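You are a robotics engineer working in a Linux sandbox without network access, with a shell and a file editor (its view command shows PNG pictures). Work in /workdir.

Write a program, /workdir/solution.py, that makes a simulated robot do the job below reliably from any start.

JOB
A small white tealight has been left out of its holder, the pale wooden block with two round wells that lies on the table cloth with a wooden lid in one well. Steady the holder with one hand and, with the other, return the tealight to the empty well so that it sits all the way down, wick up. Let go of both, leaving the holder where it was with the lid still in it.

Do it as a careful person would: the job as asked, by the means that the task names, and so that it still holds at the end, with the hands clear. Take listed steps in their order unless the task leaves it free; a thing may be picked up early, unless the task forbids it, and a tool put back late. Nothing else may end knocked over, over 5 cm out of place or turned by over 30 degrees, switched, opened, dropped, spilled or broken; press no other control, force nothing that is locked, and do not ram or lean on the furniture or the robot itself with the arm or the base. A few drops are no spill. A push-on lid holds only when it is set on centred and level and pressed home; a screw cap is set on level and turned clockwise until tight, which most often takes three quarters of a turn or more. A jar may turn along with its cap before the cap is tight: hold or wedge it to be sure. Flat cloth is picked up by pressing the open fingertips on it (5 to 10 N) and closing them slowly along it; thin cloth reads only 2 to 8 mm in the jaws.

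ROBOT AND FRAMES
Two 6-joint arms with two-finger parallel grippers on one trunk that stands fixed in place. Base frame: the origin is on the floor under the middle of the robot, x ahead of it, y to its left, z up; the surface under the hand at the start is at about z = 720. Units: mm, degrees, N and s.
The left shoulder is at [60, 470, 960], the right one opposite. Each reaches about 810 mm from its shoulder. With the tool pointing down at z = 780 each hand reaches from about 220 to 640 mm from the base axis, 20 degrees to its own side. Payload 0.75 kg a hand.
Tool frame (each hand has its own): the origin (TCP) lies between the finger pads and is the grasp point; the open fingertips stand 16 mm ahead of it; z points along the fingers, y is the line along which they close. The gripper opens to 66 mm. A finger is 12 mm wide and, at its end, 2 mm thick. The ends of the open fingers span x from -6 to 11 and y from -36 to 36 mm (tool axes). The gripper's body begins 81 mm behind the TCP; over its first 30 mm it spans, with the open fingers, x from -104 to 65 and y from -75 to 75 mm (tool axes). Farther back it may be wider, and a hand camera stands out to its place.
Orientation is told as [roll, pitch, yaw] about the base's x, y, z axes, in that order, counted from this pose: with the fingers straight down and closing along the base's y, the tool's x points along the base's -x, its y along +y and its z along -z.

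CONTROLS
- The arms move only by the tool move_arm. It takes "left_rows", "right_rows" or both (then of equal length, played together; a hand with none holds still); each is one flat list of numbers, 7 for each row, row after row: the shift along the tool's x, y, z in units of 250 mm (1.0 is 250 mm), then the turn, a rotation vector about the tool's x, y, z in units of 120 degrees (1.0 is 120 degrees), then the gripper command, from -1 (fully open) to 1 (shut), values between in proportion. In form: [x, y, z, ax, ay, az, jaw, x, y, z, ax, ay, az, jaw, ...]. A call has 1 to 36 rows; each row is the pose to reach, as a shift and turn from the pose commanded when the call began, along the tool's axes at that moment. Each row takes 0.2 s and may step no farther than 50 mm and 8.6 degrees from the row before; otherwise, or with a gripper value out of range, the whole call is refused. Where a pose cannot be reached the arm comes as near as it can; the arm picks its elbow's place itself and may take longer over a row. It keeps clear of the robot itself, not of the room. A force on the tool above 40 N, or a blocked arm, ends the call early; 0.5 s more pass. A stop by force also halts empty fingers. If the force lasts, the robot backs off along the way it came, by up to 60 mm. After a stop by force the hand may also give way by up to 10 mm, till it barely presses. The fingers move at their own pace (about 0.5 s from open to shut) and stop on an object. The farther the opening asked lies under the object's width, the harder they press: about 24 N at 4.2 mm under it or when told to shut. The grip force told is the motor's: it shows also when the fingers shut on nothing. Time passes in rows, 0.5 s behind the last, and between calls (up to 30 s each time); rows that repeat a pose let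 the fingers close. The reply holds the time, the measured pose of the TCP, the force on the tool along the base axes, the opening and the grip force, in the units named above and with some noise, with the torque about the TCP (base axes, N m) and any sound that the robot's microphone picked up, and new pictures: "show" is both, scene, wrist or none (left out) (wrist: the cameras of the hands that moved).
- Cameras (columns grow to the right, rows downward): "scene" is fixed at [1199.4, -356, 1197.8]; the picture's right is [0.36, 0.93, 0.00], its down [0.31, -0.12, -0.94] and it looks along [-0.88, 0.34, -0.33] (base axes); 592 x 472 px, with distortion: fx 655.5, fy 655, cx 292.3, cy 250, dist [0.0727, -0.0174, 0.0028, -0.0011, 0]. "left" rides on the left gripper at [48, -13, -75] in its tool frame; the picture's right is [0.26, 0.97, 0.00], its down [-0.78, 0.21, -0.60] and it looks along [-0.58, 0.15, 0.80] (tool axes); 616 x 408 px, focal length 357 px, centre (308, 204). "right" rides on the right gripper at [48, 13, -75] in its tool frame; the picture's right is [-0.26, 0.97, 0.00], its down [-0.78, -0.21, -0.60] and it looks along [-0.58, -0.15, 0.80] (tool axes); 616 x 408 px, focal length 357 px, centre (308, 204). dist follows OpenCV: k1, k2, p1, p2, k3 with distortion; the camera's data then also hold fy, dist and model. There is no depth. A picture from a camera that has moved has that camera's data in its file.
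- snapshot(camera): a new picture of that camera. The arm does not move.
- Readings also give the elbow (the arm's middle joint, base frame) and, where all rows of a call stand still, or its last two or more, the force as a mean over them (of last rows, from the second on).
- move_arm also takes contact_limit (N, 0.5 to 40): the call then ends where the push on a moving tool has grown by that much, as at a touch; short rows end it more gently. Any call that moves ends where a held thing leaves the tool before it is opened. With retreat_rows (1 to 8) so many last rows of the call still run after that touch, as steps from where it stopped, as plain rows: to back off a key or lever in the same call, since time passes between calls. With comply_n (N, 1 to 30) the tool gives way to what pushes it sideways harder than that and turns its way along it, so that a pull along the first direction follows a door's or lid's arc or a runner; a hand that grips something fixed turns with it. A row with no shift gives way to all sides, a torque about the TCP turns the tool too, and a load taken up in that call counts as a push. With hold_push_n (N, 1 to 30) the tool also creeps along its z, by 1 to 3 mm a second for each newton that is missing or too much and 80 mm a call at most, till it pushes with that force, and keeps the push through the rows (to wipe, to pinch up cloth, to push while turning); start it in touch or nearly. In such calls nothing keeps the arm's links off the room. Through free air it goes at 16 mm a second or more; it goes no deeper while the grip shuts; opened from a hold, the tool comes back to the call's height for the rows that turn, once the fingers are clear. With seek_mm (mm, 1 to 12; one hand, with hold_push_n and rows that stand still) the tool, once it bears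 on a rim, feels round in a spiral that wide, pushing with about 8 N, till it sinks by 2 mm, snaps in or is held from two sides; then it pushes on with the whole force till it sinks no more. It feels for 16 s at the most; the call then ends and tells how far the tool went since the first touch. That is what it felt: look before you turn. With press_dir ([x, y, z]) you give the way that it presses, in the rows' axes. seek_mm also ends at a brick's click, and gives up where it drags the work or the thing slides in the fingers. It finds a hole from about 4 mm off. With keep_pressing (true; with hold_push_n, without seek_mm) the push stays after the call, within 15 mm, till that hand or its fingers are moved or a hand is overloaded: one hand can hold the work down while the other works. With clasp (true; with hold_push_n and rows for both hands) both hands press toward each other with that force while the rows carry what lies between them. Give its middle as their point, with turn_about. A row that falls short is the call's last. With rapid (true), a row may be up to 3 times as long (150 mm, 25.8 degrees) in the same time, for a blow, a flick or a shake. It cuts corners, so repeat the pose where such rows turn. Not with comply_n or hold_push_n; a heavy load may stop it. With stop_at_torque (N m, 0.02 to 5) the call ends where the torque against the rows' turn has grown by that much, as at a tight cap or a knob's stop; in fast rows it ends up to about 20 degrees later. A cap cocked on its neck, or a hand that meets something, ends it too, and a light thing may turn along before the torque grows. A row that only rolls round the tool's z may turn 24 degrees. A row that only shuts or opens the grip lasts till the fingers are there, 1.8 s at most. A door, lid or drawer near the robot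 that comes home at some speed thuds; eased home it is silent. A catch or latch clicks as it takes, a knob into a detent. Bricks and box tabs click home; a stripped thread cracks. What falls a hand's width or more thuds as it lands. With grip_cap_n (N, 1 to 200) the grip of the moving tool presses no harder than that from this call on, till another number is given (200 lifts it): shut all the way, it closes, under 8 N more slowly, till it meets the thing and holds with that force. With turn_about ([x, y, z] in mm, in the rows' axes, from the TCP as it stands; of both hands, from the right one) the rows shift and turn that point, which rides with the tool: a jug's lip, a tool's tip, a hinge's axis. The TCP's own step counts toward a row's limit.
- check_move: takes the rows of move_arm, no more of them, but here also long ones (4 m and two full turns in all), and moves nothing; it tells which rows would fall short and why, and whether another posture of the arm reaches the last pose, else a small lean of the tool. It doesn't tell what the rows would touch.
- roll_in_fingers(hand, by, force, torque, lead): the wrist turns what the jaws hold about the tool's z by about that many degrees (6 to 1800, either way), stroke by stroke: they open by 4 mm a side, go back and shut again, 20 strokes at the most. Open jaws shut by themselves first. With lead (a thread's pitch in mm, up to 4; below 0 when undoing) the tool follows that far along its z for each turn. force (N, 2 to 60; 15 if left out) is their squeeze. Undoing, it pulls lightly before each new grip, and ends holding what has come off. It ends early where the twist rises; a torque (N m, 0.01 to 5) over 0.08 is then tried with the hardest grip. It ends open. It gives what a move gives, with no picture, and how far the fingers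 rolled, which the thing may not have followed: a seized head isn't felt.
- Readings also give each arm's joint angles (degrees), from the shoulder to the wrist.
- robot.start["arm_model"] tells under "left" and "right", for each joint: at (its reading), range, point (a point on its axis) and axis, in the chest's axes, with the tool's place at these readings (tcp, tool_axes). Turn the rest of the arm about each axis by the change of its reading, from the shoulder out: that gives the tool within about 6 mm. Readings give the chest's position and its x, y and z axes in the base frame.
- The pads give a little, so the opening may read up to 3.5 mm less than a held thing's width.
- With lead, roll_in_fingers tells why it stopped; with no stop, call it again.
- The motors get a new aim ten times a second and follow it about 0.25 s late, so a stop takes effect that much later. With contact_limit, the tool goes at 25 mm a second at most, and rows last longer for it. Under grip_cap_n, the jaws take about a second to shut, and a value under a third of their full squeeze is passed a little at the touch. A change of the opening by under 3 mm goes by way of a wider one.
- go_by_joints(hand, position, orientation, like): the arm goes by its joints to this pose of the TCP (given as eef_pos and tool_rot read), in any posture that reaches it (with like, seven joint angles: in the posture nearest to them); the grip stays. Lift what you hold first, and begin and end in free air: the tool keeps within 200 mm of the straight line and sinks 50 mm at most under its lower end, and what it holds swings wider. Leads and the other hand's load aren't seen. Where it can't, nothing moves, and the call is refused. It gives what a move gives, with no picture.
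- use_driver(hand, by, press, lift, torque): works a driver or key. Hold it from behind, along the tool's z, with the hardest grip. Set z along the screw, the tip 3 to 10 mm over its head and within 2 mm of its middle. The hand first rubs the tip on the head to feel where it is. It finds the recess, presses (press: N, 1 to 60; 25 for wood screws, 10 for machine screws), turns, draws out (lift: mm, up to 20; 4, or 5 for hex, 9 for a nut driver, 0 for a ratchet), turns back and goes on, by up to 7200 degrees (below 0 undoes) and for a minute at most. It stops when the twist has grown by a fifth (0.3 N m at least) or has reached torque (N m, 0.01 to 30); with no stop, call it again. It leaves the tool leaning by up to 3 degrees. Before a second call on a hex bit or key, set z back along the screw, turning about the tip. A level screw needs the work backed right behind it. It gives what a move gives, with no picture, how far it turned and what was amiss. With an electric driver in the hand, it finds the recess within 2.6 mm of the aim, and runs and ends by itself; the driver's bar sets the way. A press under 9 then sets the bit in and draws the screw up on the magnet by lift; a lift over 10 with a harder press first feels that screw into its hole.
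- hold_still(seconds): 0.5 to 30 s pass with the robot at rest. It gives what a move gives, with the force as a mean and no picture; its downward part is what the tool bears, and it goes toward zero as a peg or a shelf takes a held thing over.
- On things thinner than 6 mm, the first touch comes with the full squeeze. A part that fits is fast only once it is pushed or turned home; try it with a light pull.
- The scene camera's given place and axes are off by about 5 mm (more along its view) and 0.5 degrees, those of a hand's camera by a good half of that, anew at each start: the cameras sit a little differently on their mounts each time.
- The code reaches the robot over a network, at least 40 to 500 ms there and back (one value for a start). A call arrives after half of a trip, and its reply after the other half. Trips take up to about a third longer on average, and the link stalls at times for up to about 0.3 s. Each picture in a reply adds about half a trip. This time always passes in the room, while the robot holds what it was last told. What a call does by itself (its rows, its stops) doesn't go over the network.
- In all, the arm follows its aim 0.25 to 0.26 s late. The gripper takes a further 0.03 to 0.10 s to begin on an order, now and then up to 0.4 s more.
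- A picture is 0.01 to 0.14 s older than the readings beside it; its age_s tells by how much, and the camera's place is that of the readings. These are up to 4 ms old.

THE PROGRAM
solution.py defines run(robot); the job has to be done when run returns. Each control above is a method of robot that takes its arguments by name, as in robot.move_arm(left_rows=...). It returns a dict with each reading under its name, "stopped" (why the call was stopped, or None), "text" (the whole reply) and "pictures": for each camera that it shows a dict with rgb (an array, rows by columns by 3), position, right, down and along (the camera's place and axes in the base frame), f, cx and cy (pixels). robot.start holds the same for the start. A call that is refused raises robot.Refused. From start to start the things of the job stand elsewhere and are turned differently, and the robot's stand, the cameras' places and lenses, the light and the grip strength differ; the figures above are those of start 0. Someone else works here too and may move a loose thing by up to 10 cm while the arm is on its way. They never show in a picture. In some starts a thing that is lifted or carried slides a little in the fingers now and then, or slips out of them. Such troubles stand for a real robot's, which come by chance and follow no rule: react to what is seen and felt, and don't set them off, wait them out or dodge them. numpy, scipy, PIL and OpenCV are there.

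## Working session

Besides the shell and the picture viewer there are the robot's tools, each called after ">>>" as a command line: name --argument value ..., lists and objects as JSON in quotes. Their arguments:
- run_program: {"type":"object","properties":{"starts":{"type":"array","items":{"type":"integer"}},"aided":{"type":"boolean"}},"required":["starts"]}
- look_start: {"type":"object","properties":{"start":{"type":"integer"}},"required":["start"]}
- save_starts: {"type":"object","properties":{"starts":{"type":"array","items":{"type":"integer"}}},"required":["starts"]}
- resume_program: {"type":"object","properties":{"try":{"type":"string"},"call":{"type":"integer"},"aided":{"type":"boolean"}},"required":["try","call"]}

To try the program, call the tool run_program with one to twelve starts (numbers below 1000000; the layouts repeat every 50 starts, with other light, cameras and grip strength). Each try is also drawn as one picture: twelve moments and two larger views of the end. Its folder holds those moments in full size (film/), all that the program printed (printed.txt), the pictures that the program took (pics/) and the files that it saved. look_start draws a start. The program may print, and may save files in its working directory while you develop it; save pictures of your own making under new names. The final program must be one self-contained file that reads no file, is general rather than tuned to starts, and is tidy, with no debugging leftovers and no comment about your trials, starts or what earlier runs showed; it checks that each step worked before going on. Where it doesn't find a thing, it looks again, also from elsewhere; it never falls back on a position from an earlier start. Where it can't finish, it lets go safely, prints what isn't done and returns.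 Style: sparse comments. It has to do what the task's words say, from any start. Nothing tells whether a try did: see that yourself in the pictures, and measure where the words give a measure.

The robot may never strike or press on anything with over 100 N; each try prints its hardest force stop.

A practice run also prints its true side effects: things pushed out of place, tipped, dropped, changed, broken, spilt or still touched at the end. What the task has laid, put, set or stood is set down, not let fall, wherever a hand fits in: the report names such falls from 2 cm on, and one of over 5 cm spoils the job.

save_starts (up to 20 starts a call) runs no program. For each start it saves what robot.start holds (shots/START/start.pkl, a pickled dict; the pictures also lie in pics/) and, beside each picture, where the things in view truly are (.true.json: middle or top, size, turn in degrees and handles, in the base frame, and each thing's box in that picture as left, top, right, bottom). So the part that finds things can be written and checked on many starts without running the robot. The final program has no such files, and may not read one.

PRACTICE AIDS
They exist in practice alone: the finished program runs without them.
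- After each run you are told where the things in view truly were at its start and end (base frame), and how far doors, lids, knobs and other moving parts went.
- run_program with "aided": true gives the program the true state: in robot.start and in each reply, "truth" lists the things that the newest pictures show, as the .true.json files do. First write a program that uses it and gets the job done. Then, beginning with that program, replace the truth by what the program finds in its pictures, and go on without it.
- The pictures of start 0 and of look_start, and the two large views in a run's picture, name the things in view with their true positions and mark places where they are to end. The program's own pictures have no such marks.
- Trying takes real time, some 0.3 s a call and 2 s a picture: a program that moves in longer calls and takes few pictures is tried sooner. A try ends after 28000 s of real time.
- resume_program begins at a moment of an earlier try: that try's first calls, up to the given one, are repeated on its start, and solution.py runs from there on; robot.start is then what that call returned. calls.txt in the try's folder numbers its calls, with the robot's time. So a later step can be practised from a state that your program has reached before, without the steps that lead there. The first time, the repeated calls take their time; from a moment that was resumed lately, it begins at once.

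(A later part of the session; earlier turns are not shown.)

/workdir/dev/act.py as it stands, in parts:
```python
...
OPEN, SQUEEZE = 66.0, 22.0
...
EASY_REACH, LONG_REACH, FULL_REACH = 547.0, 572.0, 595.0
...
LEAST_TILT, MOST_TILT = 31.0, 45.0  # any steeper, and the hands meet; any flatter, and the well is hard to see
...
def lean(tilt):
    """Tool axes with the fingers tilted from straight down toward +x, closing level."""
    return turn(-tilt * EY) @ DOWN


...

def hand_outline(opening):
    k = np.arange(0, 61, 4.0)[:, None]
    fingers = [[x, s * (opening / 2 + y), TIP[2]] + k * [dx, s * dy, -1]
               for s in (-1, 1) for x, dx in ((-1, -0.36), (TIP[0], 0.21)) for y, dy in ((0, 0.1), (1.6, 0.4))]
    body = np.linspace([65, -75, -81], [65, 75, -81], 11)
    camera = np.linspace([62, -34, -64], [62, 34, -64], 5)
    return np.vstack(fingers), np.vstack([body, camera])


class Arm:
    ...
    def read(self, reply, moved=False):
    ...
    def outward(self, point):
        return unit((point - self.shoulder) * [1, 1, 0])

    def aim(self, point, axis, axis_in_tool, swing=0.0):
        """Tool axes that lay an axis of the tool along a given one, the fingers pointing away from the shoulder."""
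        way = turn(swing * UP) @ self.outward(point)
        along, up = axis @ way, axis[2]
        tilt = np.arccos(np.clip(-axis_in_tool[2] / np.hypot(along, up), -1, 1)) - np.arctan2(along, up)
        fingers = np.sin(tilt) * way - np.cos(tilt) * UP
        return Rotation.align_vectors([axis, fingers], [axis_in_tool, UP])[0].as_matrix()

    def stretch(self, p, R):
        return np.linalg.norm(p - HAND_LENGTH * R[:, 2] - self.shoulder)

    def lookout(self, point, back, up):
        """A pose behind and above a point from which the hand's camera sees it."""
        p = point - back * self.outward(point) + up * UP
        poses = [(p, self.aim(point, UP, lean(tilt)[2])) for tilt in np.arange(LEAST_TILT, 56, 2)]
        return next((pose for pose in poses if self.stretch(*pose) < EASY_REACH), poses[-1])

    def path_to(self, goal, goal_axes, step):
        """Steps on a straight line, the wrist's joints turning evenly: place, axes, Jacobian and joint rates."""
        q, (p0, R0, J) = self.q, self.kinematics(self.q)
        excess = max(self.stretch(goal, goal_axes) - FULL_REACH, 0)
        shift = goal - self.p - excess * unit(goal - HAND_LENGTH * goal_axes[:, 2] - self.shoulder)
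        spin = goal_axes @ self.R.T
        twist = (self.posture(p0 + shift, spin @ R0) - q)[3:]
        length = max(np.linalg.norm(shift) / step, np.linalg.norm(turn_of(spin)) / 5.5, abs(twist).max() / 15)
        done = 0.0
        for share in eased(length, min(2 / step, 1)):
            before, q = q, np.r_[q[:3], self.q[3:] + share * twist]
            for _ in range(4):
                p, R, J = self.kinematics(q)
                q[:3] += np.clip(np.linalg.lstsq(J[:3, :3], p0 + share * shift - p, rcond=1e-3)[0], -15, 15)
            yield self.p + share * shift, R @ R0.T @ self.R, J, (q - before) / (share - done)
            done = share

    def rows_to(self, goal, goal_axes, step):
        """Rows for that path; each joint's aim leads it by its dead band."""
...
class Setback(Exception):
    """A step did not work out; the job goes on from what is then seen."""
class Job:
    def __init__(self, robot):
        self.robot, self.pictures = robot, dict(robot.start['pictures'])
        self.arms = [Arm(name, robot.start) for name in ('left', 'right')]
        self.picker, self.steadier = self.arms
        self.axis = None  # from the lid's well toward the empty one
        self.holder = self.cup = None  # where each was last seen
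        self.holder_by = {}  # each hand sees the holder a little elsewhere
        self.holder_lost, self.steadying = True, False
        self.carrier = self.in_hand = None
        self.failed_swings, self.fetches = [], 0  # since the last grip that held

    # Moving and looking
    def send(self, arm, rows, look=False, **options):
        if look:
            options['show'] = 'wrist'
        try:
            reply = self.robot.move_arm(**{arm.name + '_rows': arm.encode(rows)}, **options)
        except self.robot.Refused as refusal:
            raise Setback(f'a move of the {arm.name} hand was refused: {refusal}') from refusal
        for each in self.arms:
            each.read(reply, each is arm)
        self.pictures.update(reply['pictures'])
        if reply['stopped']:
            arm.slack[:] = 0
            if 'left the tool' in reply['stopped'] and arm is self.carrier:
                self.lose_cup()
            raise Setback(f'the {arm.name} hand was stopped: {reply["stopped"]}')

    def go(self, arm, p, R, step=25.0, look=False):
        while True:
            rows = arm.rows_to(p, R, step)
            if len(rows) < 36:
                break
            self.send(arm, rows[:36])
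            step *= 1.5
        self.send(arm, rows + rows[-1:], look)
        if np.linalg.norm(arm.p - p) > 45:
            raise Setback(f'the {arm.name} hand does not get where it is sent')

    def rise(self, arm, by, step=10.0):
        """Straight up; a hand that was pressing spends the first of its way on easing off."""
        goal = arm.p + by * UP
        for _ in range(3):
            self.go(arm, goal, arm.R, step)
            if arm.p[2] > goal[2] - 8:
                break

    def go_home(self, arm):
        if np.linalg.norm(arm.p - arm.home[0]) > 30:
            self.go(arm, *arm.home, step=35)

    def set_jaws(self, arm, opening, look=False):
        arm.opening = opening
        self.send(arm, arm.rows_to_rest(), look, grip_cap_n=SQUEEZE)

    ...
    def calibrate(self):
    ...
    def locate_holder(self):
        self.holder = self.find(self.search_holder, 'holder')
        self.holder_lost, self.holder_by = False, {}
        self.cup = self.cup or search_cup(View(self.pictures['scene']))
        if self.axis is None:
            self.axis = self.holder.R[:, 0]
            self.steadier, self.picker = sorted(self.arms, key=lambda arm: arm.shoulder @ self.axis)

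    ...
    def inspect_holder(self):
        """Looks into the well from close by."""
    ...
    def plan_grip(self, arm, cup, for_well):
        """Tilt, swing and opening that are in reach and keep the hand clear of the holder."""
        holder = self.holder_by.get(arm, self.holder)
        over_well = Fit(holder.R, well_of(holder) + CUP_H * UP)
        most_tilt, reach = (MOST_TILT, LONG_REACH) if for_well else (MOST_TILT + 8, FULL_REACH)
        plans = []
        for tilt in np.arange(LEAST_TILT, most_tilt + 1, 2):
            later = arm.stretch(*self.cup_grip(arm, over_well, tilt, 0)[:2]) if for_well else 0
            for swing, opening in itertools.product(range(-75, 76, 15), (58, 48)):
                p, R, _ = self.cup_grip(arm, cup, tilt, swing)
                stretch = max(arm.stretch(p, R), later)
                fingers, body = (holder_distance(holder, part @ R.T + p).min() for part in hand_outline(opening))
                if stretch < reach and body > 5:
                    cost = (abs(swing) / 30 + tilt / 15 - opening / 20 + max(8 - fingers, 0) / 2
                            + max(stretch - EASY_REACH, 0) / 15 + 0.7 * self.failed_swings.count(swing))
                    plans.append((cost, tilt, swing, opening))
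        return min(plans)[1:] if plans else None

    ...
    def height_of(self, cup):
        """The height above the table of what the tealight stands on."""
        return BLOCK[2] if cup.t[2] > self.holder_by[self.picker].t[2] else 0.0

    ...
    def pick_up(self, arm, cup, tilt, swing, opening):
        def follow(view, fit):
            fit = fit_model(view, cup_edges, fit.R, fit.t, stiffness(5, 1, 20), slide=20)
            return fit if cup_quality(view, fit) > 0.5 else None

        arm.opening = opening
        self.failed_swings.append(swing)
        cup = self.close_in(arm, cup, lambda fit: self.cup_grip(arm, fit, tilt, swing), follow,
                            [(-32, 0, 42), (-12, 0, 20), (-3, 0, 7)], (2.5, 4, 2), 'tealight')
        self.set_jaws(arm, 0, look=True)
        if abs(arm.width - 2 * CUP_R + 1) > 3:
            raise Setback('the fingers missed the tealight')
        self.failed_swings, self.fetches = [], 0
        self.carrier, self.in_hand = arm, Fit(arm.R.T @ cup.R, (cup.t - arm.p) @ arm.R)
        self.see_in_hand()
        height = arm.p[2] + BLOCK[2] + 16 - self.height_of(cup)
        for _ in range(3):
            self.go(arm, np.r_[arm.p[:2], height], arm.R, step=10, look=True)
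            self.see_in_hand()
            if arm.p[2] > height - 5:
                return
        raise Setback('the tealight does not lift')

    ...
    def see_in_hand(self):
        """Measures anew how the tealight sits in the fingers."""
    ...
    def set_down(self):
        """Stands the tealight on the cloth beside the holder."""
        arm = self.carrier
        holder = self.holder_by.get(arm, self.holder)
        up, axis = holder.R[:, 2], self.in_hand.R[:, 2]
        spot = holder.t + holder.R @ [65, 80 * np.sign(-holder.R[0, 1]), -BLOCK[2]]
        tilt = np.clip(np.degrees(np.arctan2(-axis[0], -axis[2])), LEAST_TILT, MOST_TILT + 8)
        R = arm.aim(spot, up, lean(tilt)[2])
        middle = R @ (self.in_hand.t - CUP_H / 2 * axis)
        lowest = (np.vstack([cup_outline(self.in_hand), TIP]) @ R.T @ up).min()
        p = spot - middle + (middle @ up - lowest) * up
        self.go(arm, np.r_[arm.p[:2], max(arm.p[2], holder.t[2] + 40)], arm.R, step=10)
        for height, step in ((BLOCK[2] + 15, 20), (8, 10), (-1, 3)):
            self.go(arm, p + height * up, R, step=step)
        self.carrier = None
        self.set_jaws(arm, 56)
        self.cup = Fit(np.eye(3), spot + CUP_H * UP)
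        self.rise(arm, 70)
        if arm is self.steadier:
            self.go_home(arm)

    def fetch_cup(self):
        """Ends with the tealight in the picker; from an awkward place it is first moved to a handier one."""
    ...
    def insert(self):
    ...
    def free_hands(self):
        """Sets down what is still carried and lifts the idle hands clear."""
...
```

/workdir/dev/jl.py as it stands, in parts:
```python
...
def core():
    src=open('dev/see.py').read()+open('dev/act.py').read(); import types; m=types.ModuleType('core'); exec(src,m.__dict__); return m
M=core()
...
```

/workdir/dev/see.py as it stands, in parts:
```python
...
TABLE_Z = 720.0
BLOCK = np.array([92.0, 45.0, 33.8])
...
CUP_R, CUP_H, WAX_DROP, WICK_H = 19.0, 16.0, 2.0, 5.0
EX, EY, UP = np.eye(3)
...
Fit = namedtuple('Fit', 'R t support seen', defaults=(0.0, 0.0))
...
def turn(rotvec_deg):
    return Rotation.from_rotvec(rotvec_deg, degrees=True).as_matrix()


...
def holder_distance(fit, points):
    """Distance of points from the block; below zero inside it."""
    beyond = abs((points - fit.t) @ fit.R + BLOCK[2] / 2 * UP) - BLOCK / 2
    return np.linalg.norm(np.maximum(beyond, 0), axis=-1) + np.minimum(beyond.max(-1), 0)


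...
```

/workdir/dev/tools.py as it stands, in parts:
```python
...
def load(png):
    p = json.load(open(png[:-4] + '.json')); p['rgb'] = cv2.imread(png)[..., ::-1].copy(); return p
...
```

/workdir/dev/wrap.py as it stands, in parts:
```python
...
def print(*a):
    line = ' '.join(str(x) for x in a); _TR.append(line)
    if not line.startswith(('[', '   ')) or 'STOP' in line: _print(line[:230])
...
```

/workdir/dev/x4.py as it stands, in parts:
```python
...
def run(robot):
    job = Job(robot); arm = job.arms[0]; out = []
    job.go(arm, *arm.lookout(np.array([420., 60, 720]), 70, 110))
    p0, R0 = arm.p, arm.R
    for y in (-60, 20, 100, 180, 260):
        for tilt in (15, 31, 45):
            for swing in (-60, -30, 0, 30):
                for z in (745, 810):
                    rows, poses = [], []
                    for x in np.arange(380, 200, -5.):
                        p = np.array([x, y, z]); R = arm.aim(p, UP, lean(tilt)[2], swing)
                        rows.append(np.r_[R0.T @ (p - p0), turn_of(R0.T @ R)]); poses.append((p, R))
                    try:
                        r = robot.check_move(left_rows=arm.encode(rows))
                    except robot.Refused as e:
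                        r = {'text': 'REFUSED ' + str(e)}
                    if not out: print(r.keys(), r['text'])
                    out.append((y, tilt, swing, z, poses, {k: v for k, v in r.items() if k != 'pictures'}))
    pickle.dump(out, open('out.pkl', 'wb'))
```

```bash
cd /workdir; python3 - <<'E'
s=open('dev/act.py').read()
def rep(a,b):
    global s
    assert s.count(a)==1,(s.count(a),a)
    s=s.replace(a,b)
rep('''            raise Setback(f'the {arm.name} hand was stopped: {reply["stopped"]}')
''','''            raise Setback(f'the {arm.name} hand was stopped: {reply["stopped"]}')
        return 'out of reach' not in reply['text']
''')
a=s.index("        while True:\n            rows = arm.rows_to"); b=s.index("        if np.linalg.norm(arm.p - p) > 45")
s=s[:a]+'''        for _ in range(4):
            rows = arm.rows_to(p, R, step)
            if self.send(arm, (rows + rows[-1:])[:36], look) and len(rows) <= 36:
                break
            step = min(1.5 * step, 40)
'''+s[b:]
a=s.index("        p = point - back * self.outward(point) + up * UP\n"); b=s.index("    def path_to(")
s=s[:a]+'''        poses = []
        for swing in np.sign(self.shoulder[1]) * np.array([0, -20, -40, -60]):
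            p = point - back * turn(swing * UP) @ self.outward(point) + up * UP
            poses += [(p, self.aim(point, UP, lean(tilt)[2], swing)) for tilt in np.arange(LEAST_TILT, 56, 2)]
        return min(poses, key=lambda pose: max(self.stretch(*pose) - EASY_REACH, -room_to_trunk(*pose), 0))

'''+s[b:]
rep('''def hand_outline(opening):''','''def room_to_trunk(p, R):
    """How far the gripper stays from the trunk's beam, which is set back above the table."""
    return p[0] - 72 * R[0, 2] - np.interp(p[2], (745, 810), (258, 236))


def hand_outline(opening):''')
rep("                if stretch < reach and body > 5:","                if stretch < reach and body > 5 and room_to_trunk(p, R) > 0:")
rep("        self.carrier = self.in_hand = None\n","        self.carrier = self.in_hand = None\n        self.table_z = TABLE_Z  # as the carrier reads it\n")
rep("        self.see_in_hand()\n        height =","        self.table_z = cup.t[2] - CUP_H - self.height_of(cup)\n        self.see_in_hand()\n        height =")
rep("        spot = holder.t + holder.R @ [65, 80 * np.sign(-holder.R[0, 1]), -BLOCK[2]]\n","        spot = np.r_[(holder.t + 65 * self.axis - 80 * EX)[:2], self.table_z]\n")
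rep("max(arm.p[2], holder.t[2] + 40)]","max(arm.p[2], self.table_z + BLOCK[2] + 40)]")
open('dev/act.py','w').write(s)
E
cat > dev/t8.py <<'E'
import sys; sys.path.insert(0,'dev')
from jl import *
st,log=pickle.load(open('runs/015_start19/log.pkl','rb'))
class R: start=st
st['pictures']={}
for hx,hy in ((370,0),(370,-100),(420,-50),(470,-100)):
    J=M.Job(R); J.holder=M.Fit(M.turn(90*M.UP),np.array([hx,hy,753.8])); J.axis=M.EY
    print('holder',hx,hy)
    for x in range(660,219,-40):
        line=f'{x:4d} '
        for y in range(260,-121,-38):
            cup=M.Fit(np.eye(3),np.array([x,y,736.]))
            if M.holder_distance(J.holder,cup.t-8*M.UP)<19: line+='    ####'; continue
            a=J.plan_grip(J.picker,cup,True)
            if a: line+=f'  {a[0]:2.0f}{a[1]:+4d}'; continue
            b=J.plan_grip(J.steadier,cup,False)
            if b: line+=f' R{b[0]:2.0f}{b[1]:+4d}'; continue
            c=J.plan_grip(J.picker,cup,False)
            line+=f' L{c[0]:2.0f}{c[1]:+4d}' if c else '    ----'
        print(line)
E
python3 dev/t8.py
```

```text
holder 370 0
 660   31  +0  31  +0  35  +0  41  +0  45  +0 L53  +0 L53  +0    ---- R53  +0 R53  +0 R47  +0
 620   31  +0  31  +0  31  +0  31  +0  37  +0  43  +0  45  +0 R53  +0 R51  +0 R41  +0 R33  +0
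 580   31  +0  31  +0  31  +0  31  +0  31  +0  33  +0  41  +0  45  +0 R37  +0 R31  +0 R31  +0
 540   31  +0  31  +0  31  +0  31  +0  31  +0  31  +0  31  +0  39  +0  45  +0 R31  +0 R31  +0
 500   31  +0  31  +0  31  +0  31  +0  31  +0  31  +0  31  +0  31  +0  39  +0  43  +0 R31  +0
 460   31  +0  31  +0  31  +0  31  +0  31  +0  31  +0  31  +0  31  +0  31  +0  37  +0 R31  +0
 420   31  +0  31  +0  31  +0  31  +0  31  +0  31 -30  31 +60  31 +45  31 +30  33  +0  37  +0
 380   31  +0  31  +0  31  +0  31  +0  31  +0  31 -15    ####    ####    ####  31 -15  37  +0
 340   31  +0  31  +0  31  +0  31  +0  31  +0  31  +0    ####    ####    ####  31 -30  31  +0
 300   31  +0  31  +0  31  +0  31  +0  31  +0  31  +0  31  +0  31  +0  31  +0  31  +0  31  +0
 260   31 -45  31 -45  31 -45  31 -30  31 -30  31 -30  31 -30  31 -30  31 -30  31 -30  31 -30
 220  L49 -75  43 -75  41 -75  39 -75  37 -75  37 -75  35 -75  35 -75  35 -75  43 -60  41 -60
holder 370 -100
 660   31  +0  31  +0  35  +0  41  +0  45  +0 L53  +0 L53  +0    ---- R53  +0 R53  +0 R47  +0
 620   31  +0  31  +0  31  +0  31  +0  37  +0  43  +0  45  +0 R53  +0 R51  +0 R41  +0 R33  +0
 580   31  +0  31  +0  31  +0  31  +0  31  +0  33  +0  41  +0  45  +0 R37  +0 R31  +0 R31  +0
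 540   31  +0  31  +0  31  +0  31  +0  31  +0  31  +0  31  +0  39  +0  45  +0 R31  +0 R31  +0
 500   31  +0  31  +0  31  +0  31  +0  31  +0  31  +0  31  +0  31  +0  39  +0  45  +0 R31  +0
 460   31  +0  31  +0  31  +0  31  +0  31  +0  31  +0  31  +0  31  +0  31  +0  39  +0 R31  +0
 420   31  +0  31  +0  31  +0  31  +0  31  +0  31  +0  31  +0  31  +0  37 -45  33  +0  39  +0
 380   31  +0  31  +0  31  +0  31  +0  31  +0  31  +0  31  +0  31  +0    ####    ####    ####
 340   31  +0  31  +0  31  +0  31  +0  31  +0  31  +0  31  +0  31  +0    ####    ####    ####
 300   31  +0  31  +0  31  +0  31  +0  31  +0  31  +0  31  +0  31  +0  31  +0  31  +0  31  +0
 260   31 -45  31 -45  31 -45  31 -30  31 -30  31 -30  31 -30  31 -30  31 -30  31 -30  31 -30
 220  L49 -75  43 -75  41 -75  39 -75  37 -75  37 -75  35 -75  35 -75  35 -75  43 -60  41 -60
holder 420 -50
 660   31  +0  31  +0  35  +0  41  +0  45  +0 L53  +0 L53  +0    ---- R53  +0 R53  +0 R47  +0
 620   31  +0  31  +0  31  +0  31  +0  37  +0  43  +0  45  +0 R53  +0 R51  +0 R41  +0 R33  +0
 580   31  +0  31  +0  31  +0  31  +0  31  +0  33  +0  41  +0  45  +0 R37  +0 R31  +0 R31  +0
 540   31  +0  31  +0  31  +0  31  +0  31  +0  31  +0  31  +0  39  +0  43  +0 R31  +0 R31  +0
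 500   31  +0  31  +0  31  +0  31  +0  31  +0  31  +0  31  +0  31 +15  31  +0 R31 -15 R31  +0
 460   31  +0  31  +0  31  +0  31  +0  31  +0  31  +0  31  +0    ####    ####    #### R31 +30
 420   31  +0  31  +0  31  +0  31  +0  31  +0  31  +0  31  +0    ####    ####    ####  37  +0
 380   31  +0  31  +0  31  +0  31  +0  31  +0  31  +0  31  +0    ####    ####    ####  45 +30
 340   31  +0  31  +0  31  +0  31  +0  31  +0  31  +0  31  +0  31  +0  31  +0  31  +0  31  +0
 300   31  +0  31  +0  31  +0  31  +0  31  +0  31  +0  31  +0  31  +0  31  +0  31  +0  31  +0
 260   31 -45  31 -45  31 -45  31 -30  31 -30  31 -30  31 -30  31 -30  31 -30  31 -30  31 -30
 220  L49 -75  43 -75  41 -75  39 -75  37 -75  37 -75  35 -75  35 -75  35 -75  43 -60  41 -60
holder 470 -100
 660   41  +0  41  +0  41  +0  41  +0  45  +0 L53  +0 L53  +0    ---- R53  +0 R53  +0 R47  +0
 620   41  +0  41  +0  41  +0  41  +0  41  +0  43  +0  45  +0 R53  +0 R43  +0 R41  +0 R33  +0
 580   41  +0  41  +0  41  +0  41  +0  41  +0  41  +0  41  +0  45  +0 R37  +0 R31  +0 R31  +0
 540   41  +0  41  +0  41  +0  41  +0  41  +0  41  +0  41  +0  41  +0  45 -15 R31 -30 R31 -30
 500   41  +0  41  +0  41  +0  41  +0  41  +0  41  +0  41  +0  41  +0    ####    ####    ####
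 460   41  +0  41  +0  41  +0  41  +0  41  +0  41  +0  41  +0  41  +0    ####    ####    ####
 420   41  +0  41  +0  41  +0  41  +0  41  +0  41  +0  41  +0  41  +0  41  +0  41 +30  45 +15
 380   41  +0  41  +0  41  +0  41  +0  41  +0  41  +0  41  +0  41  +0  41  +0  41  +0  41  +0
 340   41  +0  41  +0  41  +0  41  +0  41  +0  41  +0  41  +0  41  +0  41  +0  41  +0  41  +0
 300   41  +0  41  +0  41  +0  41  +0  41  +0  41  +0  41  +0  41  +0  41  +0  41  +0  41  +0
 260   41 -45  41 -45  41 -45  41 -30  41 -30  41 -30  41 -30  41 -30  41 -30  41 -30  41 -30
 220  L49 -75  43 -75  41 -75  41 -75  41 -75  41 -75  45 -60  45 -60  43 -60  43 -60  41 -60
```

```bash
cd /workdir; cat > dev/x5.py <<'E'

_LAY=[(337,59),(373,40),(508,2),(398,103),(435,163),(389,155),(499,2),(453,96),(357,25),(461,29),(459,26),(325,106),(535,46),(567,49),(525,100),(494,85),(346,-13),(536,82),(495,132),(339,164)]
def _layout(start):
    st=start['truth']; c=[x for x in st if x['name']=='tealight'][0]['centre']
    return int(np.argmin([np.hypot(c[0]-a,c[1]-b) for a,b in _LAY]))
_SPOTS=[('a',240,100),('a',255,200),('a',250,10),('h',-50,0),('h',50,10),('h',0,74),('h',55,-60),('h',-55,-60),('a',640,70),('a',600,-20),('h',-45,62),('h',45,62)]
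_run0=_run
def _run(robot):
    job=Job(robot); job.calibrate(); job.locate_holder(); view,holder=job.inspect_holder()
    for _ in range(3):
        try: job.free_hands(); job.fetch_cup(); break
        except Setback as e: print('prep',e)
    kind,x,y=_SPOTS[_layout(robot.start)%12]; arm=job.picker
    spot=np.array([x,y,job.table_z+CUP_H])
    if kind=='h': spot[:2]+=holder.t[:2]
    cup=Fit(holder.R,spot); plan=job.plan_grip(arm,cup,False); print('SPOT',spot,plan)
    tilt,swing=np.degrees(np.arctan2(-job.in_hand.R[0,2],-job.in_hand.R[2,2])),plan[1]
    if plan[0]>tilt+8: tilt=plan[0]-4
    R=arm.aim(spot,holder.R[:,2],lean(tilt)[2],swing); p=spot-R@job.in_hand.t
    for h,s in ((52,20),(10,8),(0,3)): job.go(arm,p+h*UP,R,s)
    job.carrier=None; job.set_jaws(arm,48); job.rise(arm,80); arm.opening=OPEN; job.go_home(arm)
    r=robot.hold_still(seconds=1); start=dict(robot.start); start.update({k:v for k,v in r.items() if k!='pictures'})
    start['pictures']={c:robot.snapshot(camera=c)['pictures'][c] for c in ('left','right','scene')}
    print('SECOND at',robot.n)
    first=robot.start; robot.start=start
    try: _run0(robot)
    finally: robot.start=first
E
cat dev/see.py dev/act.py dev/wrap.py dev/x5.py > solution.py; python3 -c "import solution"
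```

```text
(no output)
```

>>> run_program --starts '[150,151,152,153,154,155,156,157,158,159,160,161]' --aided true

```text
start 150: the program ran to its end; ended at 722 s after 233 calls; force stops 0; side effects: tealight on the floor; tealight was dropped, not set down; picture: runs/017_start150/film.png
truly, at the start (base frame, mm): wooden holder block middle [420.0, -50.0, 736.0], turned -90.0 degrees; tealight middle [337.0, 59.0, 728.0], turned -13.0 degrees; block top [420.0, -29.0, 735.0], turned -90.0 degrees; felt waxing block middle [600.0, 180.0, 735.0], turned -98.0 degrees; round wooden lid middle [420.0, -72.0, 740.0], turned -90.0 degrees; foil wrapping sheet middle [410.0, -450.0, 721.0], its own corners [[338.0, -355.0, 721.0], [324.0, -534.0, 720.0], [484.0, -545.0, 720.0], [495.0, -367.0, 721.0]], 100% lying open; beeswax block middle [650.0, -230.0, 732.0], turned -78.0 degrees
truly, at the end (base frame, mm): wooden holder block middle [422.0, -49.0, 736.0], turned -89.0 degrees; block top [422.0, -28.0, 735.0], turned -89.0 degrees; felt waxing block middle [600.0, 180.0, 735.0], turned -98.0 degrees; round wooden lid middle [423.0, -71.0, 740.0], turned -89.0 degrees; foil wrapping sheet middle [410.0, -450.0, 721.0], its own corners [[338.0, -355.0, 721.0], [324.0, -534.0, 720.0], [484.0, -545.0, 720.0], [495.0, -367.0, 721.0]], 100% lying open; beeswax block middle [650.0, -230.0, 732.0], turned -78.0 degrees
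truly, parts that move: inspection lamp switch slides from 0 (shut) to 2 (open) mm: -0 at the start, -0 to -0 on the way, -0 at the end
SPOT [240.  100.  739.7] (np.float64(37.0), -45, 58)
SECOND at 22
Looking again: the tealight is nowhere to be seen
Looking again: the tealight is nowhere to be seen
Looking again: the tealight is nowhere to be seen
Looking again: the tealight is nowhere to be seen
Looking again: the tealight is nowhere to be seen
Looking again: the tealight is not where it was seen
Looking again: the tealight is nowhere to be seen
Looking again: the tealight is nowhere to be seen
Looking again: the tealight is nowhere to be seen
Looking again: the tealight is nowhere to be seen
Looking again: the tealight is nowhere to be seen
Looking again: the tealight is nowhere to be seen
Looking again: the tealight is nowhere to be seen
Looking again: the tealight is not where it was seen
Not done: the tealight is not seated (the tealight is not where it was seen).

start 151: the program ran to its end; ended at 756 s after 236 calls; force stops 0; side effects: tealight on the floor; tealight was dropped, not set down; picture: runs/017_start151/film.png
truly, at the start (base frame, mm): wooden holder block middle [420.0, -100.0, 736.0], turned -90.0 degrees; tealight middle [373.0, 40.0, 728.0], turned -68.0 degrees; block top [420.0, -79.0, 735.0], turned -90.0 degrees; round wooden lid middle [420.0, -122.0, 740.0], turned -90.0 degrees; foil wrapping sheet middle [410.0, -500.0, 721.0], its own corners [[338.0, -405.0, 721.0], [324.0, -584.0, 720.0], [484.0, -595.0, 720.0], [495.0, -417.0, 721.0]], 100% lying open; beeswax block middle [650.0, -280.0, 732.0], turned -78.0 degrees; sanding block middle [670.0, -150.0, 735.0], turned -15.0 degrees; felt waxing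 block middle [600.0, 130.0, 735.0], turned -98.0 degrees; small carton middle [791.0, -477.0, 775.0], turned -87.0 degrees
truly, at the end (base frame, mm): wooden holder block middle [420.0, -100.0, 736.0], turned -90.0 degrees; block top [420.0, -79.0, 735.0], turned -90.0 degrees; round wooden lid middle [420.0, -122.0, 740.0], turned -90.0 degrees; foil wrapping sheet middle [410.0, -500.0, 721.0], its own corners [[338.0, -405.0, 721.0], [324.0, -584.0, 720.0], [484.0, -595.0, 720.0], [495.0, -417.0, 721.0]], 100% lying open; beeswax block middle [650.0, -280.0, 732.0], turned -78.0 degrees; sanding block middle [670.0, -150.0, 735.0], turned -15.0 degrees; small carton middle [791.0, -477.0, 775.0], turned -87.0 degrees
SPOT [255.  200.  737.1] (np.float64(31.0), -45, 58)
SECOND at 22
Looking again: the tealight is nowhere to be seen
Looking again: the tealight is nowhere to be seen
Looking again: the tealight is nowhere to be seen
Looking again: the tealight is nowhere to be seen
Looking again: the tealight is nowhere to be seen
Looking again: the tealight is nowhere to be seen
Looking again: the tealight is nowhere to be seen
Looking again: the tealight is nowhere to be seen
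Looking again: the tealight is nowhere to be seen
Looking again: the tealight is nowhere to be seen
Looking again: the tealight is nowhere to be seen
Looking again: the tealight is nowhere to be seen
Looking again: the tealight is nowhere to be seen
Looking again: the tealight is nowhere to be seen
Not done: the tealight is not seated (the tealight is nowhere to be seen).

start 152: the program ran to its end; ended at 807 s after 236 calls; force stops 0; side effects: tealight on the floor; tealight was dropped, not set down; picture: runs/017_start152/film.png
truly, at the start (base frame, mm): wooden holder block middle [420.0, -50.0, 736.0], turned -90.0 degrees; tealight middle [508.0, 2.0, 728.0], turned -152.0 degrees; block top [420.0, -29.0, 735.0], turned -90.0 degrees; round wooden lid middle [420.0, -72.0, 740.0], turned -90.0 degrees; felt waxing block middle [600.0, 180.0, 735.0], turned -98.0 degrees; beeswax block middle [650.0, -230.0, 732.0], turned -78.0 degrees; foil wrapping sheet middle [410.0, -450.0, 721.0], its own corners [[338.0, -355.0, 721.0], [324.0, -534.0, 720.0], [484.0, -545.0, 720.0], [495.0, -367.0, 721.0]], 100% lying open; sanding block middle [670.0, -100.0, 735.0], turned -15.0 degrees
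truly, at the end (base frame, mm): wooden holder block middle [421.0, -49.0, 736.0], turned -90.0 degrees; block top [421.0, -28.0, 735.0], turned -90.0 degrees; round wooden lid middle [422.0, -70.0, 740.0], turned -90.0 degrees; beeswax block middle [650.0, -230.0, 732.0], turned -78.0 degrees; foil wrapping sheet middle [410.0, -450.0, 721.0], its own corners [[338.0, -355.0, 721.0], [324.0, -534.0, 720.0], [484.0, -545.0, 720.0], [495.0, -367.0, 721.0]], 100% lying open; sanding block middle [670.0, -100.0, 735.0], turned -15.0 degrees
SPOT [250.   10.  739.1] (np.float64(31.0), -45, 58)
SECOND at 22
Looking again: the tealight is nowhere to be seen
Looking again: the tealight is nowhere to be seen
Looking again: the tealight is nowhere to be seen
Looking again: the tealight is nowhere to be seen
Looking again: the tealight is nowhere to be seen
Looking again: the tealight is nowhere to be seen
Looking again: the tealight is nowhere to be seen
Looking again: the tealight is nowhere to be seen
Looking again: the tealight is nowhere to be seen
Looking again: the tealight is nowhere to be seen
Looking again: the tealight is nowhere to be seen
Looking again: the tealight is nowhere to be seen
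Looking again: the tealight is nowhere to be seen
Looking again: the tealight is nowhere to be seen
Not done: the tealight is not seated (the tealight is nowhere to be seen).

start 153: the program ran to its end; ended at 158 s after 67 calls; force stops 0; side effects: none; picture: runs/017_start153/film.png
truly, at the start (base frame, mm): wooden holder block middle [470.0, -50.0, 736.0], turned -90.0 degrees; tealight middle [398.0, 103.0, 728.0], turned 3.0 degrees; block top [470.0, -29.0, 735.0], turned -90.0 degrees; round wooden lid middle [470.0, -72.0, 740.0], turned -90.0 degrees; felt waxing block middle [650.0, 180.0, 735.0], turned -98.0 degrees; foil wrapping sheet middle [460.0, -450.0, 721.0], its own corners [[388.0, -355.0, 721.0], [374.0, -534.0, 720.0], [534.0, -545.0, 720.0], [545.0, -367.0, 721.0]], 100% lying open; beeswax block middle [700.0, -230.0, 732.0], turned -78.0 degrees; sanding block middle [720.0, -100.0, 735.0], turned -15.0 degrees
truly, at the end (base frame, mm): wooden holder block middle [466.0, -49.0, 736.0], turned -91.0 degrees; tealight middle [467.0, -27.0, 743.0], turned -3.0 degrees; block top [467.0, -27.0, 735.0], turned -91.0 degrees; round wooden lid middle [466.0, -71.0, 740.0], turned -90.0 degrees; foil wrapping sheet middle [460.0, -450.0, 721.0], its own corners [[388.0, -355.0, 721.0], [374.0, -534.0, 720.0], [534.0, -545.0, 720.0], [545.0, -367.0, 721.0]], 100% lying open; beeswax block middle [700.0, -230.0, 732.0], turned -78.0 degrees; sanding block middle [720.0, -100.0, 735.0], turned -15.0 degrees
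SPOT [419.5 -55.8 738.5] (np.float64(31.0), 30, 58)
SECOND at 22
The tealight sits in its well.

start 154: the program ran to its end; ended at 250 s after 108 calls; force stops 1, the hardest at 40 N; side effects: none; picture: runs/017_start154/film.png
truly, at the start (base frame, mm): wooden holder block middle [420.0, -50.0, 736.0], turned -90.0 degrees; tealight middle [435.0, 163.0, 728.0], turned -22.0 degrees; block top [420.0, -29.0, 735.0], turned -90.0 degrees; round wooden lid middle [420.0, -72.0, 740.0], turned -90.0 degrees; felt waxing block middle [600.0, 180.0, 735.0], turned -98.0 degrees; foil wrapping sheet middle [410.0, -450.0, 721.0], its own corners [[338.0, -355.0, 721.0], [324.0, -534.0, 720.0], [484.0, -545.0, 720.0], [495.0, -367.0, 721.0]], 100% lying open; beeswax block middle [650.0, -230.0, 732.0], turned -78.0 degrees
truly, at the end (base frame, mm): wooden holder block middle [423.0, -76.0, 736.0], turned -92.0 degrees; tealight middle [423.0, -55.0, 743.0], turned 49.0 degrees; block top [423.0, -55.0, 735.0], turned -92.0 degrees; round wooden lid middle [422.0, -98.0, 740.0], turned -92.0 degrees; foil wrapping sheet middle [410.0, -450.0, 721.0], its own corners [[338.0, -355.0, 721.0], [324.0, -534.0, 720.0], [484.0, -545.0, 720.0], [495.0, -367.0, 721.0]], 100% lying open; beeswax block middle [650.0, -230.0, 732.0], turned -78.0 degrees; sanding block middle [670.0, -100.0, 735.0], turned -15.0 degrees
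prep the tealight is no longer where it was
SPOT [472.4 -38.7 734. ] (np.float64(31.0), 45, 58)
SECOND at 28
Looking again: the tealight is no longer where it was
Looking again: the tealight is no longer where it was
   STOP 62 stopped in row 3 (left hand): the force on the tool passed its limit at 40 N (the readings are from after the stop); the commanded pose is now the measured one
Looking again: the left hand was stopped: stopped in row 3 (left hand): the force on the tool passed its limit at 40 N (the readings are from after the stop); the commanded pose is now the measured one
The tealight sits in its well.

start 155: the program ran to its end; ended at 130 s after 58 calls; force stops 0; side effects: none; picture: runs/017_start155/film.png
truly, at the start (base frame, mm): wooden holder block middle [420.0, 0.0, 736.0], turned -90.0 degrees; tealight middle [389.0, 155.0, 728.0], turned 31.0 degrees; block top [420.0, 21.0, 735.0], turned -90.0 degrees; round wooden lid middle [420.0, -22.0, 740.0], turned -90.0 degrees; felt waxing block middle [600.0, 230.0, 735.0], turned -98.0 degrees; sanding block middle [670.0, -50.0, 735.0], turned -15.0 degrees; beeswax block middle [650.0, -180.0, 732.0], turned -78.0 degrees; foil wrapping sheet middle [410.0, -400.0, 721.0], its own corners [[338.0, -305.0, 721.0], [324.0, -484.0, 720.0], [484.0, -495.0, 720.0], [495.0, -317.0, 721.0]], 100% lying open
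truly, at the end (base frame, mm): wooden holder block middle [419.0, 2.0, 736.0], turned -90.0 degrees; tealight middle [419.0, 23.0, 743.0], turned 22.0 degrees; block top [419.0, 23.0, 735.0], turned -90.0 degrees; round wooden lid middle [419.0, -20.0, 740.0], turned -90.0 degrees; felt waxing block middle [600.0, 230.0, 735.0], turned -98.0 degrees; sanding block middle [670.0, -50.0, 735.0], turned -15.0 degrees; beeswax block middle [650.0, -180.0, 732.0], turned -78.0 degrees; foil wrapping sheet middle [410.0, -400.0, 721.0], its own corners [[338.0, -305.0, 721.0], [324.0, -484.0, 720.0], [484.0, -495.0, 720.0], [495.0, -317.0, 721.0]], 100% lying open
SPOT [419.8  74.1 735.1] (np.float64(31.0), -15, 58)
SECOND at 22
The tealight sits in its well.

start 156: the program ran to its end; ended at 30 s after 14 calls; force stops 1, the hardest at 40 N; side effects: tealight is still touched; picture: runs/017_start156/film.png
truly, at the start (base frame, mm): wooden holder block middle [420.0, -50.0, 736.0], turned -90.0 degrees; tealight middle [499.0, 2.0, 728.0], turned -60.0 degrees; block top [420.0, -29.0, 735.0], turned -90.0 degrees; round wooden lid middle [420.0, -72.0, 740.0], turned -90.0 degrees; felt waxing block middle [600.0, 180.0, 735.0], turned -98.0 degrees; foil wrapping sheet middle [410.0, -450.0, 721.0], its own corners [[338.0, -355.0, 721.0], [324.0, -534.0, 720.0], [484.0, -545.0, 720.0], [495.0, -367.0, 721.0]], 100% lying open; beeswax block middle [650.0, -230.0, 732.0], turned -78.0 degrees; sanding block middle [670.0, -100.0, 735.0], turned -15.0 degrees
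truly, at the end (base frame, mm): wooden holder block middle [420.0, -50.0, 736.0], turned -90.0 degrees; tealight middle [476.0, -103.0, 782.0], turned -66.0 degrees; round wooden lid middle [420.0, -72.0, 740.0], turned -90.0 degrees; sanding block middle [670.0, -100.0, 735.0], turned -15.0 degrees; beeswax block middle [650.0, -230.0, 732.0], turned -78.0 degrees; felt waxing block middle [600.0, 180.0, 735.0], turned -98.0 degrees; foil wrapping sheet middle [410.0, -450.0, 721.0], its own corners [[338.0, -355.0, 721.0], [324.0, -534.0, 720.0], [484.0, -545.0, 720.0], [495.0, -367.0, 721.0]], 100% lying open; small carton middle [791.0, -427.0, 775.0], turned -87.0 degrees
SPOT [ 477.9 -113.1  742. ] (np.float64(35.0), 0, 58)
   STOP 14 stopped in row 4 (left hand): the force on the tool passed its limit at 40 N (the readings are from after the stop); the commanded pose is now the measured one
Traceback (most recent call last):
  File "solution.py", line 1145, in run
    try: _run(rec)
         ~~~~^^^^^
  File "solution.py", line 1169, in _run
    for h,s in ((52,20),(10,8),(0,3)): job.go(arm,p+h*UP,R,s)
                                       ~~~~~~^^^^^^^^^^^^^^^^
  File "solution.py", line 1122, in g
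    r = f(self, *a, **k); print(f'[{self.robot.n}] {name}', fmt(self, r, *a, **k)); return r
  File "solution.py", line 668, in go
    if self.send(arm, (rows + rows[-1:])[:36], look) and len(rows) <= 36:
       ~~~~~~~~~^^^^^^^^^^^^^^^^^^^^^^^^^^^^^^^^^^^^
  File "solution.py", line 662, in send
    raise Setback(f'the {arm.name} hand was stopped: {reply["stopped"]}')
<run_path>.Setback: the left hand was stopped: stopped in row 4 (left hand): the force on the tool passed its limit at 40 N (the readings are from after the stop); the commanded pose is now the measured one
Traceback (most recent call last):
  File "solution.py", line 1145, in run
    try: _run(rec)
         ~~~~^^^^^
  File "solution.py", line 1169, in _run
    for h,s in ((52,20),(10,8),(0,3)): job.go(arm,p+h*UP,R,s)

start 157: the program ran to its end; ended at 177 s after 67 calls; force stops 0; side effects: none; picture: runs/017_start157/film.png
truly, at the start (base frame, mm): wooden holder block middle [420.0, -100.0, 736.0], turned -90.0 degrees; tealight middle [453.0, 96.0, 728.0], turned -22.0 degrees; block top [420.0, -79.0, 735.0], turned -90.0 degrees; round wooden lid middle [420.0, -122.0, 740.0], turned -90.0 degrees; felt waxing block middle [600.0, 130.0, 735.0], turned -98.0 degrees; beeswax block middle [650.0, -280.0, 732.0], turned -78.0 degrees; sanding block middle [670.0, -150.0, 735.0], turned -15.0 degrees; foil wrapping sheet middle [410.0, -500.0, 721.0], its own corners [[338.0, -405.0, 721.0], [324.0, -584.0, 720.0], [484.0, -595.0, 720.0], [495.0, -417.0, 721.0]], 100% lying open
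truly, at the end (base frame, mm): wooden holder block middle [420.0, -99.0, 736.0], turned -89.0 degrees; tealight middle [420.0, -77.0, 743.0], turned -30.0 degrees; block top [420.0, -78.0, 735.0], turned -89.0 degrees; round wooden lid middle [420.0, -121.0, 740.0], turned -89.0 degrees; felt waxing block middle [600.0, 130.0, 735.0], turned -98.0 degrees; beeswax block middle [650.0, -280.0, 732.0], turned -78.0 degrees; sanding block middle [670.0, -150.0, 735.0], turned -15.0 degrees; foil wrapping sheet middle [410.0, -500.0, 721.0], its own corners [[338.0, -405.0, 721.0], [324.0, -584.0, 720.0], [484.0, -595.0, 720.0], [495.0, -417.0, 721.0]], 100% lying open
SPOT [ 368.7 -159.6  736.6] (np.float64(53.0), 15, 58)
SECOND at 22
The tealight sits in its well.

start 158: the program ran to its end; ended at 219 s after 81 calls; force stops 0; side effects: none; picture: runs/017_start158/film.png
truly, at the start (base frame, mm): wooden holder block middle [420.0, -100.0, 736.0], turned -90.0 degrees; tealight middle [357.0, 25.0, 728.0], turned 154.0 degrees; block top [420.0, -79.0, 735.0], turned -90.0 degrees; round wooden lid middle [420.0, -122.0, 740.0], turned -90.0 degrees; felt waxing block middle [600.0, 130.0, 735.0], turned -98.0 degrees; beeswax block middle [650.0, -280.0, 732.0], turned -78.0 degrees; sanding block middle [670.0, -150.0, 735.0], turned -15.0 degrees; foil wrapping sheet middle [410.0, -500.0, 721.0], its own corners [[338.0, -405.0, 721.0], [324.0, -584.0, 720.0], [484.0, -595.0, 720.0], [495.0, -417.0, 721.0]], 100% lying open
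truly, at the end (base frame, mm): wooden holder block middle [420.0, -100.0, 736.0], turned -90.0 degrees; tealight middle [421.0, -78.0, 743.0], turned 149.0 degrees; block top [420.0, -79.0, 735.0], turned -90.0 degrees; round wooden lid middle [421.0, -122.0, 740.0], turned -90.0 degrees; beeswax block middle [650.0, -280.0, 732.0], turned -78.0 degrees; sanding block middle [670.0, -150.0, 735.0], turned -15.0 degrees; foil wrapping sheet middle [410.0, -500.0, 721.0], its own corners [[338.0, -405.0, 721.0], [324.0, -584.0, 720.0], [484.0, -595.0, 720.0], [495.0, -417.0, 721.0]], 100% lying open
prep the tealight is no longer where it was
SPOT [640.   70.  736.7] (np.float64(51.0), 0, 58)
SECOND at 28
The tealight sits in its well.

start 159: the program ran to its end; ended at 222 s after 88 calls; force stops 0; side effects: none; picture: runs/017_start159/film.png
truly, at the start (base frame, mm): wooden holder block middle [420.0, -50.0, 736.0], turned -90.0 degrees; tealight middle [461.0, 29.0, 728.0], turned -179.0 degrees; block top [420.0, -29.0, 735.0], turned -90.0 degrees; round wooden lid middle [420.0, -72.0, 740.0], turned -90.0 degrees; felt waxing block middle [600.0, 180.0, 735.0], turned -98.0 degrees; sanding block middle [670.0, -100.0, 735.0], turned -15.0 degrees; beeswax block middle [650.0, -230.0, 732.0], turned -78.0 degrees; foil wrapping sheet middle [410.0, -450.0, 721.0], its own corners [[338.0, -355.0, 721.0], [324.0, -534.0, 720.0], [484.0, -545.0, 720.0], [495.0, -367.0, 721.0]], 100% lying open
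truly, at the end (base frame, mm): wooden holder block middle [422.0, -50.0, 736.0], turned -88.0 degrees; tealight middle [421.0, -29.0, 743.0], turned -142.0 degrees; block top [421.0, -28.0, 735.0], turned -88.0 degrees; round wooden lid middle [423.0, -71.0, 740.0], turned -88.0 degrees; beeswax block middle [650.0, -230.0, 732.0], turned -78.0 degrees; sanding block middle [671.0, -100.0, 735.0], turned -15.0 degrees
truly, parts that move: inspection lamp switch slides from 0 (shut) to 2 (open) mm: -0 at the start, -0 to -0 on the way, -0 at the end
prep the tealight is no longer where it was
SPOT [600.  -20.  737.6] (np.float64(53.0), 0, 58)
SECOND at 28
The tealight sits in its well.

start 160: the program ran to its end; ended at 199 s after 75 calls; force stops 0; side effects: none; picture: runs/017_start160/film.png
truly, at the start (base frame, mm): wooden holder block middle [420.0, -100.0, 736.0], turned -90.0 degrees; tealight middle [459.0, 26.0, 728.0], turned 91.0 degrees; block top [420.0, -79.0, 735.0], turned -90.0 degrees; round wooden lid middle [420.0, -122.0, 740.0], turned -90.0 degrees; felt waxing block middle [600.0, 130.0, 735.0], turned -98.0 degrees; beeswax block middle [650.0, -280.0, 732.0], turned -78.0 degrees; sanding block middle [670.0, -150.0, 735.0], turned -15.0 degrees; foil wrapping sheet middle [410.0, -500.0, 721.0], its own corners [[338.0, -405.0, 721.0], [324.0, -584.0, 720.0], [484.0, -595.0, 720.0], [495.0, -417.0, 721.0]], 100% lying open
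truly, at the end (base frame, mm): wooden holder block middle [420.0, -100.0, 736.0], turned -90.0 degrees; tealight middle [420.0, -79.0, 743.0], turned 80.0 degrees; block top [420.0, -79.0, 735.0], turned -90.0 degrees; round wooden lid middle [421.0, -122.0, 740.0], turned -90.0 degrees; felt waxing block middle [600.0, 130.0, 735.0], turned -98.0 degrees; beeswax block middle [650.0, -280.0, 732.0], turned -78.0 degrees; sanding block middle [670.0, -150.0, 735.0], turned -15.0 degrees; foil wrapping sheet middle [410.0, -500.0, 721.0], its own corners [[338.0, -405.0, 721.0], [324.0, -584.0, 720.0], [484.0, -595.0, 720.0], [495.0, -417.0, 721.0]], 100% lying open
SPOT [377.6 -39.1 737.1] (np.float64(31.0), 0, 58)
SECOND at 22
The tealight sits in its well.

start 161: the program ran to its end; ended at 133 s after 58 calls; force stops 0; side effects: none; picture: runs/017_start161/film.png
truly, at the start (base frame, mm): wooden holder block middle [420.0, -100.0, 736.0], turned -90.0 degrees; tealight middle [325.0, 106.0, 728.0], turned -156.0 degrees; block top [420.0, -79.0, 735.0], turned -90.0 degrees; round wooden lid middle [420.0, -122.0, 740.0], turned -90.0 degrees; sanding block middle [670.0, -150.0, 735.0], turned -15.0 degrees; beeswax block middle [650.0, -280.0, 732.0], turned -78.0 degrees; felt waxing block middle [600.0, 130.0, 735.0], turned -98.0 degrees; foil wrapping sheet middle [410.0, -500.0, 721.0], its own corners [[338.0, -405.0, 721.0], [324.0, -584.0, 720.0], [484.0, -595.0, 720.0], [495.0, -417.0, 721.0]], 100% lying open
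truly, at the end (base frame, mm): wooden holder block middle [424.0, -100.0, 736.0], turned -88.0 degrees; tealight middle [423.0, -78.0, 743.0], turned -155.0 degrees; block top [423.0, -78.0, 735.0], turned -88.0 degrees; round wooden lid middle [424.0, -121.0, 740.0], turned -88.0 degrees; sanding block middle [670.0, -150.0, 735.0], turned -15.0 degrees; beeswax block middle [650.0, -280.0, 732.0], turned -78.0 degrees; foil wrapping sheet middle [410.0, -500.0, 721.0], its own corners [[338.0, -405.0, 721.0], [324.0, -584.0, 720.0], [484.0, -595.0, 720.0], [495.0, -417.0, 721.0]], 100% lying open
SPOT [470.4 -34.5 735.2] (np.float64(39.0), -30, 58)
SECOND at 22
The tealight sits in its well.
```

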